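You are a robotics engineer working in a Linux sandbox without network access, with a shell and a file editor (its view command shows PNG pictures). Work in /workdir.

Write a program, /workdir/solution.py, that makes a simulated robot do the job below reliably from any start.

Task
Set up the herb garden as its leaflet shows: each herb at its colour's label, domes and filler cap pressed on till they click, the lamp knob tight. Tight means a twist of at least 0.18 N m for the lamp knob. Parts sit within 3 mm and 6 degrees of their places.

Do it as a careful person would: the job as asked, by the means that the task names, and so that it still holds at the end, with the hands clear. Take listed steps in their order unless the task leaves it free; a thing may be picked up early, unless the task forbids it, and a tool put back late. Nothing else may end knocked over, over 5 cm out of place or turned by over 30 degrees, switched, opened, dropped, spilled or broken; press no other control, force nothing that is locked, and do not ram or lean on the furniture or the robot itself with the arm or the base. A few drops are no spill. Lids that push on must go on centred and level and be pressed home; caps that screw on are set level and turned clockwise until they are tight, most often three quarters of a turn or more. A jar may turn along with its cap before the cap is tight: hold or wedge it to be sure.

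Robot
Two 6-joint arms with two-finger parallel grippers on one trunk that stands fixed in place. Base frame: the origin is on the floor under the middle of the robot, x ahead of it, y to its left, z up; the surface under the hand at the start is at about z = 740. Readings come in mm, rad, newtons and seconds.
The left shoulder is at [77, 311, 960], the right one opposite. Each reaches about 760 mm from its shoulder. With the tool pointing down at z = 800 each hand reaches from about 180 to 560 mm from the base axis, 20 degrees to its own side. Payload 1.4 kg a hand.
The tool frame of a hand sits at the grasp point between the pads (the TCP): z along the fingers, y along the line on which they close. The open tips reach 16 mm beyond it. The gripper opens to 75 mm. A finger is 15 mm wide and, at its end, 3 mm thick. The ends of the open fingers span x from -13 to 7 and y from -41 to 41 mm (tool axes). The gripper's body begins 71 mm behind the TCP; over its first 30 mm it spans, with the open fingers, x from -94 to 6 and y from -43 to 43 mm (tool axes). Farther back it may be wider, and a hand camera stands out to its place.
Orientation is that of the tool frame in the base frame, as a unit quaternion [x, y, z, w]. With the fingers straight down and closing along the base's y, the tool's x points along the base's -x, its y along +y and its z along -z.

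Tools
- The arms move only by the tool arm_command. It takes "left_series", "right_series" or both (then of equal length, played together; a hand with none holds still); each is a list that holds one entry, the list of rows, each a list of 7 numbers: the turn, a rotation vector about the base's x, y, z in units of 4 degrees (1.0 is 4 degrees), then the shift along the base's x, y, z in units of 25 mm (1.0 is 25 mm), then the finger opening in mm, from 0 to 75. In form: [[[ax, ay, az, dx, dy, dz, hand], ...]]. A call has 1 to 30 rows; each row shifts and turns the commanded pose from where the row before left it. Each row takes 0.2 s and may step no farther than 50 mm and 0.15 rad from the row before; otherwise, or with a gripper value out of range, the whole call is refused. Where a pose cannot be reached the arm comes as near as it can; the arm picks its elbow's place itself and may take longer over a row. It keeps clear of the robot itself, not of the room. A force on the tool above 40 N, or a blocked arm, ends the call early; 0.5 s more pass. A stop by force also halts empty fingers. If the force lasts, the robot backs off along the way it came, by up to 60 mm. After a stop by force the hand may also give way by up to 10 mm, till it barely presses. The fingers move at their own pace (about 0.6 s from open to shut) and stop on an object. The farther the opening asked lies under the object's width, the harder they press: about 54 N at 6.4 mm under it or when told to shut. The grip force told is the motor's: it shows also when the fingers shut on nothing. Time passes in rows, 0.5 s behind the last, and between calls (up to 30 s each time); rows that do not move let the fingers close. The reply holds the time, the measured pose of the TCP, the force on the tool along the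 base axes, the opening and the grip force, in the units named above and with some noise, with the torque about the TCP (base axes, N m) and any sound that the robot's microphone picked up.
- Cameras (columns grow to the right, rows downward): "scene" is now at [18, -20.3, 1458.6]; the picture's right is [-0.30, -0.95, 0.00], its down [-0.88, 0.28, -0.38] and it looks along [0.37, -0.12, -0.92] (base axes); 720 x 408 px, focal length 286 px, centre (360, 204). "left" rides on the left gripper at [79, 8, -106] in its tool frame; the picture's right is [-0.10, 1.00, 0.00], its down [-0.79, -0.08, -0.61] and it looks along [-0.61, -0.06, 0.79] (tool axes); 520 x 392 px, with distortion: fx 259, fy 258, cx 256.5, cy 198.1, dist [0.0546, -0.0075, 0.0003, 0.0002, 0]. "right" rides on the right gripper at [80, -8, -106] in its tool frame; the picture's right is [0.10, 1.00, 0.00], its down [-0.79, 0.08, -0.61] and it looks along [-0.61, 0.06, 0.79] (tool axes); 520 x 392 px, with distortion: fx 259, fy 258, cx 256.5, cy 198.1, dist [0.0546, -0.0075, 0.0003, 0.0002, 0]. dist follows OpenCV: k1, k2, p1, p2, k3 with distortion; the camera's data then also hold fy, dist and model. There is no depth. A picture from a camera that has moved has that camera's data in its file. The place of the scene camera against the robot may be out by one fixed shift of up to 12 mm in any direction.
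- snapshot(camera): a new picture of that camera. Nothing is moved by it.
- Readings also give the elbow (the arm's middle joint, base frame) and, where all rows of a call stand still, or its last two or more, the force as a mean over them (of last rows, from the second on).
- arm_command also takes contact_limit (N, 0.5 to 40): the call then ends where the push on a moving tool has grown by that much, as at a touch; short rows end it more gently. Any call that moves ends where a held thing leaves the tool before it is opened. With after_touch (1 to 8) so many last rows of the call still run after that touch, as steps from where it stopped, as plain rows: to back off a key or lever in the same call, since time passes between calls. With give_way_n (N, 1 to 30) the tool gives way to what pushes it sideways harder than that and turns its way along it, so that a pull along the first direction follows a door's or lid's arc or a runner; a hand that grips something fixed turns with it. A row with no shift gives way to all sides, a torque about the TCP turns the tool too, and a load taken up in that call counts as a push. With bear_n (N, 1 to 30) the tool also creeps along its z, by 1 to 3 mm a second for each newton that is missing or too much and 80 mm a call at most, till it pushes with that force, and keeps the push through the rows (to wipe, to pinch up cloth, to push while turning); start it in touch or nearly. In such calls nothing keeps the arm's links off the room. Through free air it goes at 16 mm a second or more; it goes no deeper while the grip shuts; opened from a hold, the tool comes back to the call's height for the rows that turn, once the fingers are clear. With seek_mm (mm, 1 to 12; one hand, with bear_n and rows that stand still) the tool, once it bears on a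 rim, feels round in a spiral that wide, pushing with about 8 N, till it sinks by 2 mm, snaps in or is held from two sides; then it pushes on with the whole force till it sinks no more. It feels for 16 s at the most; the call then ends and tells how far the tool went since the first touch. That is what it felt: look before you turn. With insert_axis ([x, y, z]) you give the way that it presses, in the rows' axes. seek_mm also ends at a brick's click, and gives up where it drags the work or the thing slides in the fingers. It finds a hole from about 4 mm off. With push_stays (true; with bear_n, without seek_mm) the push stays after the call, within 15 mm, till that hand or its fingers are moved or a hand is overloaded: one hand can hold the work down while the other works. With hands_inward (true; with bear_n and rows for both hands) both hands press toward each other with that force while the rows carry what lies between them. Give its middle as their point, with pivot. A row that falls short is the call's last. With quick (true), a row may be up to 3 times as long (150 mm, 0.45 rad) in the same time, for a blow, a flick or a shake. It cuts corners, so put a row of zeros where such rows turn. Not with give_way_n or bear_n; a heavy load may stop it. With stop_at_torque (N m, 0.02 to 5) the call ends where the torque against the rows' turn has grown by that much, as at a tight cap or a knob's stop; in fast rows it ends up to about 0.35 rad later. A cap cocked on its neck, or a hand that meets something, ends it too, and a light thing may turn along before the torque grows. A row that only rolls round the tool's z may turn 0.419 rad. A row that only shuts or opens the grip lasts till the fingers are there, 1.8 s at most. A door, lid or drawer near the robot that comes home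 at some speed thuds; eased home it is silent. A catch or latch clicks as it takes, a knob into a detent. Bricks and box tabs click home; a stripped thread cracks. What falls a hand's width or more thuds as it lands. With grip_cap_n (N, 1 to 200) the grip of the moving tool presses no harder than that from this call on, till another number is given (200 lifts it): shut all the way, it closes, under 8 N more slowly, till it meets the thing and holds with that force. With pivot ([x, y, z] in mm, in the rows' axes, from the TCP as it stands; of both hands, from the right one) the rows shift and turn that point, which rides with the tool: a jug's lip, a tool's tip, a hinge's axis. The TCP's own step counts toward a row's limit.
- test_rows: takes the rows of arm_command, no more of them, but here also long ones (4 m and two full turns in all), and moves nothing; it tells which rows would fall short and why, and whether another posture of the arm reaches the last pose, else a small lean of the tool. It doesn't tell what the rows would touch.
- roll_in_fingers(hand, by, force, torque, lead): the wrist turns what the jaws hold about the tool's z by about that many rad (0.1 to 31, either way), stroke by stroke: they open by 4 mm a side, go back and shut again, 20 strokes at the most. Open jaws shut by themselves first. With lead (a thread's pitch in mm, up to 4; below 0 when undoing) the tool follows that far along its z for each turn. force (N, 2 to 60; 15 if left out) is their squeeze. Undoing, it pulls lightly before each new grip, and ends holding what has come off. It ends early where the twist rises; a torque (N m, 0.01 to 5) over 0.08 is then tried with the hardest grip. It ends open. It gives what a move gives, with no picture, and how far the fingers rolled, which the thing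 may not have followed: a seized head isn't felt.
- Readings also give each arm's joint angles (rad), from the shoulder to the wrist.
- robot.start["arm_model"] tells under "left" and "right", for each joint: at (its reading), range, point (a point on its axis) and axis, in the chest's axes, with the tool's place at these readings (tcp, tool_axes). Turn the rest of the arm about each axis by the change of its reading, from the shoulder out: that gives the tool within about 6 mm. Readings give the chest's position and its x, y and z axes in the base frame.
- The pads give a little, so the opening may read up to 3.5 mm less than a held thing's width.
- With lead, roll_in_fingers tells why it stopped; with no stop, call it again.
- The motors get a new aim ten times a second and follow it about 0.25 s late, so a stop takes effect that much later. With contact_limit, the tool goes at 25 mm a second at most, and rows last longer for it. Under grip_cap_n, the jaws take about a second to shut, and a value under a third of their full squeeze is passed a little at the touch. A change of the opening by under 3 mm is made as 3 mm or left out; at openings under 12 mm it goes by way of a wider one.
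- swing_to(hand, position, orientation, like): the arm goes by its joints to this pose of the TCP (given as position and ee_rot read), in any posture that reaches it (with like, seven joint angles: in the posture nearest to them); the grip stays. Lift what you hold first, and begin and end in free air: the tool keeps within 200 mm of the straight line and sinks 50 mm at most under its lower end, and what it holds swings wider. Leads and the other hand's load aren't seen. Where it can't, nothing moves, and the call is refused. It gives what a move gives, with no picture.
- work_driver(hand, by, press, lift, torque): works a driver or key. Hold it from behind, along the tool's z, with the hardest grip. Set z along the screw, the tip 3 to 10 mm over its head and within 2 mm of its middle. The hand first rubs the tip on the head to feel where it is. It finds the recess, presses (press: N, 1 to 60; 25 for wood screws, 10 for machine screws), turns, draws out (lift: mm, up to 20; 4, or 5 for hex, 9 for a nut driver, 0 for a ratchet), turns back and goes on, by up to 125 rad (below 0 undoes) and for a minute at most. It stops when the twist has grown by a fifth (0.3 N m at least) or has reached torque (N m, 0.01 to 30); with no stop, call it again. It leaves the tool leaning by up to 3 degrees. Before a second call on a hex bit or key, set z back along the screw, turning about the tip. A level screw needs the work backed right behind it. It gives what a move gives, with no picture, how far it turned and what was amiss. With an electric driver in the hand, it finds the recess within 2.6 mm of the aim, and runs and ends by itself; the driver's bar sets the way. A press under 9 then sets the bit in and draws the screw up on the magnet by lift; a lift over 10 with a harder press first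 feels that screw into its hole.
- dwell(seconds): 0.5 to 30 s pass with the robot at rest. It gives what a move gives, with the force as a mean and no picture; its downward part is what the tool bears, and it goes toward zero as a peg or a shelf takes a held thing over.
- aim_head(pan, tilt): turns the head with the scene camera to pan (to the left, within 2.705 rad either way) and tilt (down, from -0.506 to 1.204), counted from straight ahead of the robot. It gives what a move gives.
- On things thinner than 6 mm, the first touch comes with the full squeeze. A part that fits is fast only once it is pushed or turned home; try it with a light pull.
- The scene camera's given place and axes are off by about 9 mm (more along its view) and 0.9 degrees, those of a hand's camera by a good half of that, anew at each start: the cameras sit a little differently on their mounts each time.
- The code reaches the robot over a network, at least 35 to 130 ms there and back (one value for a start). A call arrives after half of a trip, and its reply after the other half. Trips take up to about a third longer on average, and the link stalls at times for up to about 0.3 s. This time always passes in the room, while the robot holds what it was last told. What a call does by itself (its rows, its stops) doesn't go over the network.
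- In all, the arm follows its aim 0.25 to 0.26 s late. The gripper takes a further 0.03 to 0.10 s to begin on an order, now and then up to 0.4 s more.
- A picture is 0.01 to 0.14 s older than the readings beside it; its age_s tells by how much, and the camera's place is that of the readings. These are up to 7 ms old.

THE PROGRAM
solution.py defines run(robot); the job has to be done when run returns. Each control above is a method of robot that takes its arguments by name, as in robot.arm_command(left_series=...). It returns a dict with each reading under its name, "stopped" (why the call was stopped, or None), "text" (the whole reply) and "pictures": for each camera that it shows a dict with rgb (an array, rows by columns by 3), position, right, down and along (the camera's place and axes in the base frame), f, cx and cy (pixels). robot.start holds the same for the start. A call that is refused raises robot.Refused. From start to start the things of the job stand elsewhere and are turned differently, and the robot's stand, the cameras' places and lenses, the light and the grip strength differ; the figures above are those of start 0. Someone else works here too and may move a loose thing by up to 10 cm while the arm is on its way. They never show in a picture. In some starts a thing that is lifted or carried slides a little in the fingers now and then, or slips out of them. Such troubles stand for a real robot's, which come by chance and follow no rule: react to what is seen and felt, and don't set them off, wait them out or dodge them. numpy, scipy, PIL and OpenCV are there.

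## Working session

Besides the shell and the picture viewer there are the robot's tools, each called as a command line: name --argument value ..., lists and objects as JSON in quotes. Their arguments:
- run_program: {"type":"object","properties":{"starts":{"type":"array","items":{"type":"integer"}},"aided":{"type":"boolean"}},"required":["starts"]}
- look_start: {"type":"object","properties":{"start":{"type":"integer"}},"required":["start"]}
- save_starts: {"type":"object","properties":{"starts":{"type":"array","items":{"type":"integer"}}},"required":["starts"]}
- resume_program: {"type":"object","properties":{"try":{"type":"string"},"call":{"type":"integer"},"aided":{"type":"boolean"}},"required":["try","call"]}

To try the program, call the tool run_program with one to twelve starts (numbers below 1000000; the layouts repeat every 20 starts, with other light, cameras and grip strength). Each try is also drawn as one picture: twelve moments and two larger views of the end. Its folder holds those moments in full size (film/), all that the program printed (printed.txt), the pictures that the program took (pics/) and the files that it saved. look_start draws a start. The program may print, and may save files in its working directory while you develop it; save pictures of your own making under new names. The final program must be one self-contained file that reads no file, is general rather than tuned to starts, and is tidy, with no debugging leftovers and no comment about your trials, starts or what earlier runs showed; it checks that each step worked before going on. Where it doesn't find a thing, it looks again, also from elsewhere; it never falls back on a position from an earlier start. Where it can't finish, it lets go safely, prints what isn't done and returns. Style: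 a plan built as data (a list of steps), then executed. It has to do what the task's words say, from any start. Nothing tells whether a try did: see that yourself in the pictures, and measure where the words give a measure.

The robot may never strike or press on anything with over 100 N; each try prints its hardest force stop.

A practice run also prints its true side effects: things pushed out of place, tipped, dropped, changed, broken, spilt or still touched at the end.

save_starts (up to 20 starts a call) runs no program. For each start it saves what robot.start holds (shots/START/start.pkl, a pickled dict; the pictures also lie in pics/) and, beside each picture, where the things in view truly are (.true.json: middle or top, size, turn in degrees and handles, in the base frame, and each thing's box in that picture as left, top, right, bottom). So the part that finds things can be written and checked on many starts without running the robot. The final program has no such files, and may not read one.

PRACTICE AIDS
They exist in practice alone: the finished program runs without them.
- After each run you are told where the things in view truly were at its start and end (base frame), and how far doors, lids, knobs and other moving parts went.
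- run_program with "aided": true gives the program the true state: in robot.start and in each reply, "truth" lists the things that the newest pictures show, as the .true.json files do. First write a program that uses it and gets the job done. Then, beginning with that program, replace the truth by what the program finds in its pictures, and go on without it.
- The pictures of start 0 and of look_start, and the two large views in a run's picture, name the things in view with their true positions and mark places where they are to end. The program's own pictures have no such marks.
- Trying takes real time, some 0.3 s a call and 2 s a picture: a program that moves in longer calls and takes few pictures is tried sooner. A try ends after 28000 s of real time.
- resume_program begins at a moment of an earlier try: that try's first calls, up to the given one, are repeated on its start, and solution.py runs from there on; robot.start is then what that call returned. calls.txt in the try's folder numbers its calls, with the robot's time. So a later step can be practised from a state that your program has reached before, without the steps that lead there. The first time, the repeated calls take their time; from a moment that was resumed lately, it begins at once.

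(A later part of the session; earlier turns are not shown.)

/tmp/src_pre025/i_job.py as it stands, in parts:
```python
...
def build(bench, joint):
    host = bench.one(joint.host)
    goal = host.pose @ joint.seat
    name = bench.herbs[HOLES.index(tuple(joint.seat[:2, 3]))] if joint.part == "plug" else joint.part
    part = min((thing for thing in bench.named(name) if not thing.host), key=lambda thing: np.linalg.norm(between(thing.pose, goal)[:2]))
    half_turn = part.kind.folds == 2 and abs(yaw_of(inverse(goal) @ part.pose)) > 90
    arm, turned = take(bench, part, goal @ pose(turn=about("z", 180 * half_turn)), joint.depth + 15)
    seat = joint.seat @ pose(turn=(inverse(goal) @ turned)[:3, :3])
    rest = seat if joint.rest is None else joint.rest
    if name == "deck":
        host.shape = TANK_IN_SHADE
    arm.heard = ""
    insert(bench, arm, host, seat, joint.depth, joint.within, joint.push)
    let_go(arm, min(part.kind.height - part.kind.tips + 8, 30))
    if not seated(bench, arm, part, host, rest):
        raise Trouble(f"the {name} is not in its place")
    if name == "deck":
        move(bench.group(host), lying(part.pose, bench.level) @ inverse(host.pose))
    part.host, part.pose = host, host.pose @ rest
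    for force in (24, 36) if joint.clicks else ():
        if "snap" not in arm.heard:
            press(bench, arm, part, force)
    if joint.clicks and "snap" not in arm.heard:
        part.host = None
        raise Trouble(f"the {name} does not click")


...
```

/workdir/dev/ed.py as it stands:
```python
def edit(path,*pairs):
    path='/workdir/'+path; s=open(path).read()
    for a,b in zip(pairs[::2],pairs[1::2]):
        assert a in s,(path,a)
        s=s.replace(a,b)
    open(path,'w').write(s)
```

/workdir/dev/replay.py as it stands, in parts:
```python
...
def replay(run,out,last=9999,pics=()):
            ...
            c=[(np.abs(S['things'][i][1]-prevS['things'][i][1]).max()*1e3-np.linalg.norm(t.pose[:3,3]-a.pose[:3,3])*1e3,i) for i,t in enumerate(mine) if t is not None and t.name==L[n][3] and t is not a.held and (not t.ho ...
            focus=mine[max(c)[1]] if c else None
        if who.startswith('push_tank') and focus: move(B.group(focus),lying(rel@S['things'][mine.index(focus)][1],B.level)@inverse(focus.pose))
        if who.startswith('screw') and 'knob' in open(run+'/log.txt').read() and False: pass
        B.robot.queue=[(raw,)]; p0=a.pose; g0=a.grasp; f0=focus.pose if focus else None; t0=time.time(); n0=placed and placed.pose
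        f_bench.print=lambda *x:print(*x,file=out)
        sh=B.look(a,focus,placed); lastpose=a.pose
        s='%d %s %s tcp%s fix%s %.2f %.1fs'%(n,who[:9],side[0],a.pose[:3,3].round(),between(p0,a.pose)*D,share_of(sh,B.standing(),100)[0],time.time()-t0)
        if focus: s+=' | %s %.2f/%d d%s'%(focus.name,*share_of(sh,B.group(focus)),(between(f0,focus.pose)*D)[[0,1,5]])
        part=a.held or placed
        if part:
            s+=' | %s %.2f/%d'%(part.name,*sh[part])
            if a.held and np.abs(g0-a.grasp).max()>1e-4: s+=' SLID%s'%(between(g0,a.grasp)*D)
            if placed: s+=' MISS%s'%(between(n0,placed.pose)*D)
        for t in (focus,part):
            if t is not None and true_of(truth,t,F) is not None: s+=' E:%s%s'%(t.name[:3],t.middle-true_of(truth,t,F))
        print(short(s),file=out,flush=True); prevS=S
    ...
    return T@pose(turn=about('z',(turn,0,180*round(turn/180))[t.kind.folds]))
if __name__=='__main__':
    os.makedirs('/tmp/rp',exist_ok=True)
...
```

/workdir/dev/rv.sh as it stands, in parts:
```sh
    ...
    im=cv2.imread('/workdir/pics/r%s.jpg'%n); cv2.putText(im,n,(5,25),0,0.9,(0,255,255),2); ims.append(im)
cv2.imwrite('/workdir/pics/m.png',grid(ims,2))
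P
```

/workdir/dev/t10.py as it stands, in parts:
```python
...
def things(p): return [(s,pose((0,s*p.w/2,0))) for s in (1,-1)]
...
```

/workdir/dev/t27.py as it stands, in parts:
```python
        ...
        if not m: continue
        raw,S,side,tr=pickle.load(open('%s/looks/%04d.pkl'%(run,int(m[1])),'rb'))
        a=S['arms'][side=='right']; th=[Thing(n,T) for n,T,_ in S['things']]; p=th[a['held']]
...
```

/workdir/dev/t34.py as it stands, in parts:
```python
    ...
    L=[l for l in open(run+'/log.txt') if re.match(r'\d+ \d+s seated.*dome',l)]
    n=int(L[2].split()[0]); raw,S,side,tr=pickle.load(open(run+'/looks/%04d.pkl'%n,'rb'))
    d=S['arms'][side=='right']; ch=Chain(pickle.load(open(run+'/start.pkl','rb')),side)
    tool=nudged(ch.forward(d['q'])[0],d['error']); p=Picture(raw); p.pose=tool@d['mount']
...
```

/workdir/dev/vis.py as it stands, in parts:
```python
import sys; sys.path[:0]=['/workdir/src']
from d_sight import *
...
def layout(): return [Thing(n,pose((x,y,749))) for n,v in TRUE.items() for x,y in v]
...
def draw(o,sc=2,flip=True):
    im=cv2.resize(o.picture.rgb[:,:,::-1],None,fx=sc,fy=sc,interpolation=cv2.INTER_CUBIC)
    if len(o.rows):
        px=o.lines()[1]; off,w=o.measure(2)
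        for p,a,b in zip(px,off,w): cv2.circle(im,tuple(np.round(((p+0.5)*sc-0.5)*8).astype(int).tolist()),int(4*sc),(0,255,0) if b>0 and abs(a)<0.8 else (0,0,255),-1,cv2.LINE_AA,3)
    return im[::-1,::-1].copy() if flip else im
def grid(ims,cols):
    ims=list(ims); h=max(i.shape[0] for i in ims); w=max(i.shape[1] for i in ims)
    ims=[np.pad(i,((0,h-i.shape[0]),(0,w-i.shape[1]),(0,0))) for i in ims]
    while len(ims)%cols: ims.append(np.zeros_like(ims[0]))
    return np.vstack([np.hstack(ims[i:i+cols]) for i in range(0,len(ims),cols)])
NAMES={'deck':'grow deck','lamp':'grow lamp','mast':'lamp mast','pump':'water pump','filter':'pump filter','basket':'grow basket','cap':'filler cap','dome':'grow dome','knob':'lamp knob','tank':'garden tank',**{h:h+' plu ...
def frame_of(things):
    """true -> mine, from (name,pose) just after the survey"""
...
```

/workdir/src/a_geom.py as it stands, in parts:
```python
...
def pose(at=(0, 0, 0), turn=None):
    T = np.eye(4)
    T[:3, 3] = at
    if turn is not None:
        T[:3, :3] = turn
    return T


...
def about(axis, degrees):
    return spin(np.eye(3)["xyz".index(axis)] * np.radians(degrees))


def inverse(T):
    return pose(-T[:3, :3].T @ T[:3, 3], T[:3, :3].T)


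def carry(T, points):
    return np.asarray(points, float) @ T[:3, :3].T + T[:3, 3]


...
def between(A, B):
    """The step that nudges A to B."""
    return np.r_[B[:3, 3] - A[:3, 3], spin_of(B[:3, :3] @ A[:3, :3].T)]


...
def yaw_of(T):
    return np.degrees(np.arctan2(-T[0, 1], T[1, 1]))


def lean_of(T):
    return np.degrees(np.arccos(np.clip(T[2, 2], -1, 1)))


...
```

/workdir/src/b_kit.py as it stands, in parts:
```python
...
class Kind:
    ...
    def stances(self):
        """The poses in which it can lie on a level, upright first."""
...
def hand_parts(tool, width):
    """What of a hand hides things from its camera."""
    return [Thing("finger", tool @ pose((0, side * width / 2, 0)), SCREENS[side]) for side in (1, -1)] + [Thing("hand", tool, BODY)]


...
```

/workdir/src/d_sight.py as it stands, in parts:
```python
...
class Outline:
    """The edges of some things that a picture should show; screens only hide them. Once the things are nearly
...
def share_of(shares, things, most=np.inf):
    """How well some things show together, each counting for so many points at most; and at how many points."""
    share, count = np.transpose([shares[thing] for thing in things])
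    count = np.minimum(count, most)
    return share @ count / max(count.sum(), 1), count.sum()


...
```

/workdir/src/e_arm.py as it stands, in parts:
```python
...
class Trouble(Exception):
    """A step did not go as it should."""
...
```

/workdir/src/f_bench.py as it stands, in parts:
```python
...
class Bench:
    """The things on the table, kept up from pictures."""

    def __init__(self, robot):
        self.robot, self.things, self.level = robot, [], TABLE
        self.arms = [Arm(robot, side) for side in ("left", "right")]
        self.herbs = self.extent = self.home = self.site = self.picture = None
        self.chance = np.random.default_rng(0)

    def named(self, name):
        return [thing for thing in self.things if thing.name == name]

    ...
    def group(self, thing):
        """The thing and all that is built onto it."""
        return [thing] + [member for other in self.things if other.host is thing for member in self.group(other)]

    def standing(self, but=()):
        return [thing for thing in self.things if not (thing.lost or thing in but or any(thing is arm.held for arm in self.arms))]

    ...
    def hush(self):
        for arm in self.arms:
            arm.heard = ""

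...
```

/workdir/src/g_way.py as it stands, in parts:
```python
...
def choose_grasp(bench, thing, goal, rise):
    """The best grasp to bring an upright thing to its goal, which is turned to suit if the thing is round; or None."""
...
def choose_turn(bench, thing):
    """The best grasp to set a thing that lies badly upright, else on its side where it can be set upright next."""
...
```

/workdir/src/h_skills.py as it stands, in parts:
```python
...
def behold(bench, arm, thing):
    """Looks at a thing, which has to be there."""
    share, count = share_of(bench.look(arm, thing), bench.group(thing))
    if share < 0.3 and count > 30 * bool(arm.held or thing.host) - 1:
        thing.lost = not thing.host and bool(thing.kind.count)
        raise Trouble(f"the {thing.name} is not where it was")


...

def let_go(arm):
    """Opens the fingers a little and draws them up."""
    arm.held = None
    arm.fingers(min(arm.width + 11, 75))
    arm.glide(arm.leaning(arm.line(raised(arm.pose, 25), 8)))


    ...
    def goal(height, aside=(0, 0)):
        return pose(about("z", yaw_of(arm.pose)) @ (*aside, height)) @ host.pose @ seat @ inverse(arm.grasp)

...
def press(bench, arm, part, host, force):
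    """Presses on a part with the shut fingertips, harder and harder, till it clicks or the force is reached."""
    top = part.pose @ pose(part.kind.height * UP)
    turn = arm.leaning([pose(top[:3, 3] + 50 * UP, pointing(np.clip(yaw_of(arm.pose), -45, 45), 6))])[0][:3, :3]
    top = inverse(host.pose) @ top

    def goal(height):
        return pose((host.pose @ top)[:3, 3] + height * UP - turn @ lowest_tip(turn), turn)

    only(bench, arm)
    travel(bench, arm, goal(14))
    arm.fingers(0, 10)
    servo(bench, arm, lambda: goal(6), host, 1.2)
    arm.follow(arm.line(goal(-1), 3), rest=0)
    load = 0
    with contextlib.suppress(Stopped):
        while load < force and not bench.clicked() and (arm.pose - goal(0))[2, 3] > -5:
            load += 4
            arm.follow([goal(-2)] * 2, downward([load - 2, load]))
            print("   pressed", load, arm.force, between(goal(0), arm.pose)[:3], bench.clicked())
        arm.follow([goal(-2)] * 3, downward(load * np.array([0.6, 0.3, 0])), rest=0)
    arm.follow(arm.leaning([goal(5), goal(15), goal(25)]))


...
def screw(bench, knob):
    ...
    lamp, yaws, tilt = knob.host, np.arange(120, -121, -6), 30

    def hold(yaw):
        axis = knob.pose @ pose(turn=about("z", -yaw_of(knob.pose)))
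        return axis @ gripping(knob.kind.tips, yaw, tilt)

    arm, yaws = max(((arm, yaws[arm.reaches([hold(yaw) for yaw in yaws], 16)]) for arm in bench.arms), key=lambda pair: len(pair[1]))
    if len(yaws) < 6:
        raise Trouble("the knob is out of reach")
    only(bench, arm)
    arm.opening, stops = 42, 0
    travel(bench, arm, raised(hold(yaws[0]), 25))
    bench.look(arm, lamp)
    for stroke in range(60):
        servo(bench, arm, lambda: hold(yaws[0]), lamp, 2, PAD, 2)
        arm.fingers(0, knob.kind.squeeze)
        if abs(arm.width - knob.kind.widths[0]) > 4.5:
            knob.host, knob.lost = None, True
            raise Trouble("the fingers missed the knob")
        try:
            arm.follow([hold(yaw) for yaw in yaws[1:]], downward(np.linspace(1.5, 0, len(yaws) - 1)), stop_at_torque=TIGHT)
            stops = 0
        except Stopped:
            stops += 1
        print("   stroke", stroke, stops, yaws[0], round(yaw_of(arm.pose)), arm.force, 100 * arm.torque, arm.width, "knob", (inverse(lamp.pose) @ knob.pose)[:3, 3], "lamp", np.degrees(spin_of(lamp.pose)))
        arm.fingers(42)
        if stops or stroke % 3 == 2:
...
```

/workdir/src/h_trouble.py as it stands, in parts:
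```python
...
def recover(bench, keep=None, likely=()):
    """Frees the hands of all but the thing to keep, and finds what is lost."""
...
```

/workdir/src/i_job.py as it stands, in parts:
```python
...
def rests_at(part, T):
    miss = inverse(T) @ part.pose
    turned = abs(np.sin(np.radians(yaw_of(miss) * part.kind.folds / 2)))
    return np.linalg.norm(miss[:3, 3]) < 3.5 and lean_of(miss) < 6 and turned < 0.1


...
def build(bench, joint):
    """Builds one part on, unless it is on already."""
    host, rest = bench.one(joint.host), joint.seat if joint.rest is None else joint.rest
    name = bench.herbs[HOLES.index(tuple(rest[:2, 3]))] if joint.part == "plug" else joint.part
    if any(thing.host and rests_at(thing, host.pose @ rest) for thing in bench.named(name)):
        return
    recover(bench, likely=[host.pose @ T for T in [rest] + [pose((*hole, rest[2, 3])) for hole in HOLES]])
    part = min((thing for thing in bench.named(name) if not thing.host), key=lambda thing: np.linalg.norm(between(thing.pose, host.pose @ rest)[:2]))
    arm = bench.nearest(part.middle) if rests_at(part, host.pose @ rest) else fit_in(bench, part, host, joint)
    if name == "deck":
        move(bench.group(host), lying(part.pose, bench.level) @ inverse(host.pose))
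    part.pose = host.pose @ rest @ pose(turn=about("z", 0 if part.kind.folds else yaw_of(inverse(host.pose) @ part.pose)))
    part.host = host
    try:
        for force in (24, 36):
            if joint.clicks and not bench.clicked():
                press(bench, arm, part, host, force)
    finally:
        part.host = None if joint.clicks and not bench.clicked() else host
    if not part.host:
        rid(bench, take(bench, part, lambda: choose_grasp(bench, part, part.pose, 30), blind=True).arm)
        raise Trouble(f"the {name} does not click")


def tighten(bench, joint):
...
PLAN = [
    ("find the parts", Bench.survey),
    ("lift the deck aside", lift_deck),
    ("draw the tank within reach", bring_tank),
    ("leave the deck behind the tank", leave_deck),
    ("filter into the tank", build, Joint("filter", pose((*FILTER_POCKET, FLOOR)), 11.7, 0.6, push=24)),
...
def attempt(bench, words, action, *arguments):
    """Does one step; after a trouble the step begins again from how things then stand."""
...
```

```bash
cd /workdir/dev; python3 - <<'E'
from ed import edit
edit('src/h_skills.py','''    if share < 0.3 and count > 30 * bool(arm.held or thing.host) - 1:''','''    if share < 0.3 and (count > 30 or not arm.held):''',
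'''(arm.pose - goal(0))[2, 3] > -5:''','''(goal(0) - arm.pose)[2, 3] < 4 + load / 6:''',
'''            knob.host, knob.lost = None, True
            raise''','''            let_go(arm)
            if bench.look(arm, lamp, knob)[knob][0] < 0.3:
                knob.host, knob.lost = None, True
            raise''')
edit('src/i_job.py','''    if any(thing.host and rests_at(thing, host.pose @ rest) for thing in bench.named(name)):
        return
    recover(bench, likely=[host.pose @ T for T in [rest] + [pose((*hole, rest[2, 3])) for hole in HOLES]])
    part = min((thing for thing in bench.named(name) if not thing.host), key=lambda thing: np.linalg.norm(between(thing.pose, host.pose @ rest)[:2]))
''','''
    def distance(thing):
        return np.linalg.norm(between(thing.pose, host.pose @ rest)[:2])

    if any(thing.host and distance(thing) < 20 for thing in bench.named(name)):
        return
    recover(bench, likely=[host.pose @ T for T in [rest] + [pose((*hole, rest[2, 3])) for hole in HOLES]])
    part = min((thing for thing in bench.named(name) if not thing.host), key=distance)
''','''    part.pose = host.pose @ rest @ pose(turn=about("z", 0 if part.kind.folds else yaw_of(inverse(host.pose) @ part.pose)))
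    part.host = host
''','''    part.host, part.pose = host, host.pose @ rest
''','''        raise Trouble(f"the {name} does not click")
''','''        raise Trouble(f"the {name} does not click")
    bench.hush()
''')
E
cat > harness.py <<'E'
import sys,os,pickle,time,traceback,io,re; sys.path[:0]=['/workdir/src']
import numpy as np, cv2
import i_job as J
from i_job import *
from vis import draw,frame_of,NAMES
import h_skills,f_bench,h_trouble,g_way
np.set_printoptions(precision=1,suppress=True,linewidth=200)
LOG=None
def short(s): return re.sub(r' +',' ',s).replace('[ ','[').replace(' ]',']').replace('-0. ','0 ').replace('. ',' ').replace('.]',']')
def log(*a): print(*a,file=LOG or sys.stdout,flush=True)
class Proxy:
    def __init__(s,r): s.r=r; s.start=r.start; s.Refused=r.Refused; s.n=0; s.truth=None; s.clock=0
    def __getattr__(s,k):
        f=getattr(s.r,k)
        def g(**kw):
            s.n+=1; rep=f(**kw)
            if rep.get('truth') is not None: s.truth=rep['truth']['things'] if isinstance(rep['truth'],dict) else rep['truth']
            s.clock=rep.get('clock',s.clock)
            for l in rep['text'].split('\n'):
                if any(w in l.lower() for w in('heard','crack','out of reach','click','thud','snap')): log('  SOUND',s.n,l[:300])
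            if rep.get('stopped'): log('  STOP',s.n,rep['stopped'])
            s.last=rep
            return rep
        return g
SH={**{('s',n):k.shape for n,k in KIT.items()},**{('k',n):k for n,k in KIT.items()},('s','shade'):TANK_IN_SHADE}; ID={id(v):k for k,v in SH.items()}
def dumps(B):
    f=io.BytesIO(); p=pickle.Pickler(f); p.persistent_id=lambda o:'robot' if o is B.robot else 'none' if isinstance(o,Picture) else ID.get(id(o)); p.dump(B); return f.getvalue()
def loads(b,R):
    p=pickle.Unpickler(io.BytesIO(b)); p.persistent_load=lambda k:R if k=='robot' else None if k=='none' else SH[k]; return p.load()
def true_of(truth,t,F):
    c=[carry(F,e['centre']) for e in truth or [] if e['name'].startswith(NAMES.get(t.name,'?'))]
    return min(c,key=lambda p:np.linalg.norm(p-t.middle)) if c else None
def pack(raw): return {**{k:v for k,v in raw.items() if k!='rgb'},'rgb':cv2.imencode('.png',np.asarray(raw['rgb']))[1]}
def unpack(raw): return {**raw,'rgb':cv2.imdecode(raw['rgb'],1)}
_look=Bench.look; D=np.repeat([1,57.3],3)
def look(B,arm,focus=None,placed=None):
    R=B.robot; p0=arm.pose; g0=arm.grasp; f0=focus.pose if focus else None; before=dumps(B)
    sh=_look(B,arm,focus,placed)
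    f=sys._getframe(1)
    while f.f_code.co_name in('servo','behold','<lambda>'): f=f.f_back
    s='%d %.0fs %s %s tcp%s y%.0f t%.0f fix%s w%.1f %.2f'%(R.n,R.clock,f.f_code.co_name,arm.side[0],arm.pose[:3,3].round(),yaw_of(arm.pose),np.degrees(np.arcsin(arm.pose[2,0]))*-1,between(p0,arm.pose)*D,arm.width,share_of(sh,B.standing(),100)[0])
    if focus: s+=' | %s %.2f/%d d%s'%(focus.name,*share_of(sh,B.group(focus)),(between(f0,focus.pose)*D)[[0,1,5]])
    part=arm.held or placed
    if part:
        s+=' | %s %.2f/%d'%(part.name,*sh[part])
        if arm.held and np.abs(g0-arm.grasp).max()>1e-4: s+=' SLID%s'%(between(g0,arm.grasp)*D)
        rel=inverse(B.named('tank')[0].pose)@part.pose; s+=' rel%s'%(rel[:3,3])
    for t in (focus,part):
        if t is not None and hasattr(B,'F') and true_of(R.truth,t,B.F) is not None and t.name not in('tank','lamp'): s+=' E:%s%s'%(t.name[:3],t.middle-true_of(R.truth,t,B.F))
    log(short(s))
    if LOG:
        os.makedirs('looks',exist_ok=True)
        ix=lambda t:None if t is None else B.things.index(t)
        pickle.dump((pack(R.last['pictures'][arm.side]),before,B.arms.index(arm),ix(focus),ix(placed),R.truth),open('looks/%04d.pkl'%R.n,'wb'))
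    return sh
Bench.look=look
_snap=Bench.snap
def snap(B,c):
    p=_snap(B,c)
    if LOG and sys._getframe(1).f_code.co_name=='survey':
        os.makedirs('looks',exist_ok=True); pickle.dump((pack(B.robot.last['pictures'][c]),dumps(B),c,B.robot.truth),open('looks/s%04d.pkl'%B.robot.n,'wb'))
    return p
Bench.snap=snap
_print=print
def both(*a,**k):
    log('P',short(' '.join(map(str,a))))
    if LOG and not str(a[0]).startswith(' '): _print(str(a[0])[:110])
J.print=h_skills.print=f_bench.print=h_trouble.print=g_way.print=both
def main(robot,resume=None,first=0,last=99,after=None,before=None,file=None):
    global LOG
    LOG=open('log.txt','w'); R=Proxy(robot); t0=time.time()
    try:
        if resume: b,R.n=pickle.load(open(f'/workdir/runs/{resume}/state{file or first}.pkl','rb')); B=loads(b,R)
        else: B=Bench(R); pickle.dump(dict(R.start),open('start.pkl','wb'))
        if before: before(B)
        for k,step in list(enumerate(J.PLAN))+[(len(J.PLAN),None)]:
            if k<first: continue
            if k==1: B.F,*q=frame_of([(t.name,t.pose) for t in B.things]); log('survey level %.1f'%B.level,np.array(q),[carry(inverse(B.F),t.pose[:3,3]) for t in B.named('mat')])
            pickle.dump((dumps(B),R.n),open(f'state{k}.pkl','wb')); log('== STEP',k,'call',R.n,step and step[0])
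            if k>last or step is None: break
            if not J.attempt(B,*step): print('GAVE UP at',k,step[0]); break
        if after: after(B)
        J.attempt(B,'clear',J.clear_hands)
    except Exception: traceback.print_exc(limit=-3,file=sys.stdout); log(traceback.format_exc())
    print('calls',R.n,'clock %.0f real %.0f'%(R.clock,time.time()-t0))
E
cat > lk.py <<'E'
"""lk.py RUN n... : redo these looks with the present code and draw them (n suffixed with r: raw picture)"""
import sys,glob
from harness import *
from vis import grid
class Fake:
    n=clock=0
    def snapshot(s,camera): s.last=dict(text='',pictures={camera:s.raw}); return s.last
def load(run,n):
    raw,b,k,f,p,truth=pickle.load(open('%s/looks/%04d.pkl'%(run,n),'rb')); R=Fake(); R.raw,R.truth,R.n=unpack(raw),truth,n; B=loads(b,R)
    return B,B.arms[k],None if f is None else B.things[f],None if p is None else B.things[p]
def path(r): return glob.glob('/workdir/runs/%s_start%s'%(r.split('_')[0].zfill(3),r.split('_')[1]))[0]
if __name__=='__main__':
    ims=[]
    for n in sys.argv[2:]:
        B,a,f,p=load(path(sys.argv[1]),int(n.rstrip('r'))); B.look(a,f,p)
        o=Outline(B.picture,B.standing()+[a.held]*bool(a.held),hand_parts(a.pose,a.width),True)
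        if n[-1]=='r': o.rows=o.rows[:0]
        im=draw(o,1.5 if len(sys.argv)<7 else 1); cv2.putText(im,n,(5,25),0,0.9,(0,255,255),2); ims.append(im)
    cv2.imwrite('/workdir/pics/m.png',grid(ims,2 if len(ims)<5 else 3))
E
cat > st.sh <<'E'
#!/bin/bash
# st.sh RUN_START step [maxlines] [width]
awk -v s="$2" '/^== STEP/{p=($3==s)} p' /workdir/runs/$(printf %03d ${1%_*})_start${1#*_}/log.txt | sed -E 's/ fix\[([^ ]+ [^ ]+ [^ ]+)[^]]*\]/ f[\1]/' | cut -c1-${4:-200} | head -${3:-40}
E
df -h /workdir /tmp | cat; du -sh ../runs; python3 - <<'E'
from harness import *
import glob
# dry test of the planners on the nominal layout
from vis import layout
st=pickle.load(open('/workdir/runs/024_start3/start.pkl','rb'))
R=type('R',(),dict(start=st))(); B=Bench(R); B.things=layout(); B.level=749
for t in B.things:
    if t.name in STANDS_IN: t.stand=min(B.named(STANDS_IN[t.name]),key=lambda s:np.linalg.norm(s.middle-t.middle))
pts=np.vstack([carry(t.pose,t.shape.points) for t in B.things]); B.extent=np.array([pts.min(0),pts.max(0)])[:,:2]; print(B.extent)
B.one('tank').pose=pose((397,-40,749)); B.one('deck').pose=pose((575,-40,749))
for step in PLAN[4:]:
    if step[1] is not build: continue
    j=step[2]; host=B.one(j.host); name=j.part if j.part!='plug' else list(HERBS)[HOLES.index(tuple(j.seat[:2,3]))]
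    part=min((t for t in B.named(name) if not t.host),key=lambda t:np.linalg.norm(between(t.pose,host.pose@j.seat)[:2]))
    t0=time.time(); g=choose_grasp(B,part,host.pose@j.seat,j.depth+15); T=part.pose@g.tool; U=g.goal@g.tool
    s='%s %s yaw %.0f>%.0f tilt %.0f w%s %.1fs'%(name,g.arm.side,yaw_of(T),yaw_of(U),180-lean_of(T),g.width,time.time()-t0)
    was=part.pose
    for stance in part.kind.stances()[1:]:
        at=(was[:2,3]+g.goal[:2,3])/2 if name=='mast' else was[:2,3]
        part.pose=pose((*at,749),about('z',np.random.uniform(0,360)))@stance; t0=time.time()
        if name in('deck','lamp','dill','thyme') or (j.part in('basket','dome') and j.seat[1,3]>0): continue
        try: h=choose_turn(B,part); T=part.pose@h.tool; U=h.goal@h.tool; s+='\n    lean %.0f: %s yaw %.0f>%.0f tilt %.0f>%.0f -> lean %.0f at %s'%(lean_of(part.pose),h.arm.side,yaw_of(T),yaw_of(U),-np.degrees(np.arcsin(T[2,0])),-np.degrees(np.arcsin(U[2,0])),lean_of(h.goal),h.goal[:2,3].round())
        except Trouble as e: s+='\n    lean %.0f: %s'%(lean_of(part.pose),e)
        s+=' %.1fs'%(time.time()-t0)
    print(s); part.pose=host.pose@(j.seat if j.rest is None else j.rest); part.host=host
E
```

```text
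Filesystem      Size  Used Avail Use% Mounted on
/dev/vda        252G  6.2G   75G   8% /
/dev/vda        252G  6.2G   75G   8% /
3.8G	../runs
[[ 324.9 -355. ]
 [ 656.7  285.6]]
filter left yaw -0>-0 tilt 9 w14 0.3s
    lean 90: left yaw 42>90 tilt 15>20 -> lean 85 at [503. 163.] 2.6s
    lean 90: left yaw -43>90 tilt -10>-15 -> lean 85 at [513. 215.] 1.3s
    lean 180: left yaw -48>-0 tilt 10>10 -> lean 180 at [510. 194.] 1.4s
pump left yaw -0>-0 tilt 9 w40 0.2s
    lean 90: left yaw -106>15 tilt 0>-5 -> lean 85 at [529. 256.] 2.4s
    lean 90: left yaw 38>90 tilt 25>30 -> lean 85 at [509. 166.] 1.9s
    lean 180: left yaw -1>0 tilt -0>0 -> lean 180 at [506. 226.] 1.4s
deck right yaw -0>-0 tilt 27 w10 0.1s
cap left yaw -0>-30 tilt 12 w26 0.6s
    lean 90: left yaw -112>0 tilt -5>-10 -> lean 85 at [498. 264.] 3.8s
    lean 180: left yaw -12>0 tilt 10>10 -> lean 180 at [533. 228.] 3.1s
basket left yaw -15>-45 tilt 18 w41 0.6s
    lean 77: left yaw 35>-15 tilt -17>53 -> lean 7 at [630. 222.] 0.5s
    lean 180: left yaw -5>-15 tilt 10>10 -> lean 180 at [515. 252.] 2.1s
basket left yaw -15>-15 tilt 9 w41 0.7s
basket left yaw -0>-30 tilt 12 w41 0.6s
    lean 77: left yaw -12>-90 tilt 38>30 -> lean 85 at [528.  78.] 2.8s
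    lean 180: right yaw 37>-90 tilt 40>-40 -> lean 100 at [559. -96.] 2.8s
basket left yaw -0>-15 tilt 9 w41 0.5s
basil right yaw 30>15 tilt 12 w25 0.6s
    lean 85: left yaw -52>30 tilt 45>-40 -> lean 0 at [353. 181.] 2.6s
    lean 180: left yaw 3>0 tilt 0>0 -> lean 180 at [536. 237.] 2.7s
dill left yaw -15>-15 tilt 9 w25 0.7s
thyme left yaw -15>-30 tilt 12 w25 0.6s
chive left yaw -75>-15 tilt 9 w25 0.6s
    lean 85: left yaw -44>-75 tilt 40>-45 -> lean 0 at [375. 244.] 1.9s
    lean 180: left yaw -4>30 tilt 40>-40 -> lean 100 at [413. 201.] 3.4s
dome right yaw -0>15 tilt 9 w47 0.6s
    lean 92: right yaw -36>45 tilt 23>30 -> lean 85 at [374. 165.] 3.2s
    lean 180: right yaw 21>0 tilt 5>5 -> lean 180 at [ 504. -130.] 2.0s
dome right yaw 15>15 tilt 9 w47 0.7s
dome right yaw -0>15 tilt 9 w47 0.6s
    lean 92: right yaw -33>30 tilt 28>35 -> lean 85 at [351. 179.] 3.4s
    lean 180: right yaw 9>-0 tilt -0>0 -> lean 180 at [ 354. -305.] 2.2s
dome right yaw -0>30 tilt 9 w47 0.5s
mast left yaw -0>-0 tilt 30 w24 0.2s
    lean 90: no hand can take the mast where it lies 0.1s
    lean 90: no hand can take the mast where it lies 0.1s
lamp right yaw -0>-0 tilt 9 w11.6 0.1s
knob left yaw -0>-15 tilt 27 w24.5 0.7s
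    lean 90: left yaw -11>0 tilt 15>20 -> lean 85 at [364. 228.] 4.0s
    lean 180: left yaw -11>-0 tilt 15>15 -> lean 180 at [503. 186.] 4.4s
```

```bash
cd /workdir; ls; wc -l src/*.py dev/* 2>/dev/null; cat solution.py
```

```text
dev
pics
runs
shots
solution.py
src
start0
tab.py
      329 src/a_geom.py
      135 src/b_kit.py
       64 src/c_chain.py
      241 src/d_sight.py
      158 src/e_arm.py
      239 src/f_bench.py
      189 src/g_way.py
      236 src/h_skills.py
      106 src/h_trouble.py
      159 src/i_job.py
        0 dev/__pycache__
      111 dev/ba.py
   318123 dev/ba1.pkl
   318122 dev/ba2.pkl
      111 dev/ba2.py
       36 dev/base.py
       16 dev/cam.py
       14 dev/crop.py
        0 dev/dims.json
        6 dev/ed.py
     2289 dev/err.pkl
        4 dev/fing.pkl
       45 dev/geo2.py
       85 dev/harness.py
       31 dev/kin.py
       53 dev/kitp.py
       19 dev/lk.py
       15 dev/mont.py
        3 dev/par.sh
       99 dev/replay.py
       16 dev/rs.py
       10 dev/rv.sh
        3 dev/st.sh
    25650 dev/survey.pkl
       17 dev/t1.py
       63 dev/t10.py
       10 dev/t11.py
       26 dev/t12.py
        8 dev/t13.py
       19 dev/t14.py
       28 dev/t15.py
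       21 dev/t16.py
        6 dev/t17.py
       16 dev/t18.py
       22 dev/t19.py
        6 dev/t2.py
       24 dev/t20.py
       12 dev/t21.py
       12 dev/t22.py
        6 dev/t23.py
        6 dev/t24.py
       11 dev/t25.py
       16 dev/t26.py
       19 dev/t27.py
       47 dev/t28.py
       10 dev/t3.py
       16 dev/t30.py
       14 dev/t31.py
       30 dev/t32.py
       30 dev/t33.py
       19 dev/t34.py
       10 dev/t4.py
        7 dev/t5.py
       25 dev/t6.py
       13 dev/t7.py
       17 dev/t8.py
       15 dev/t9.py
       29 dev/vis.py
       35 dev/x_knob.py
        9 dev/zm.py
        9 dev/zr.py
   667400 total
import sys; sys.path[:0]=['/workdir/src','/workdir/dev']
import harness
def run(robot):
    harness.main(robot)
```

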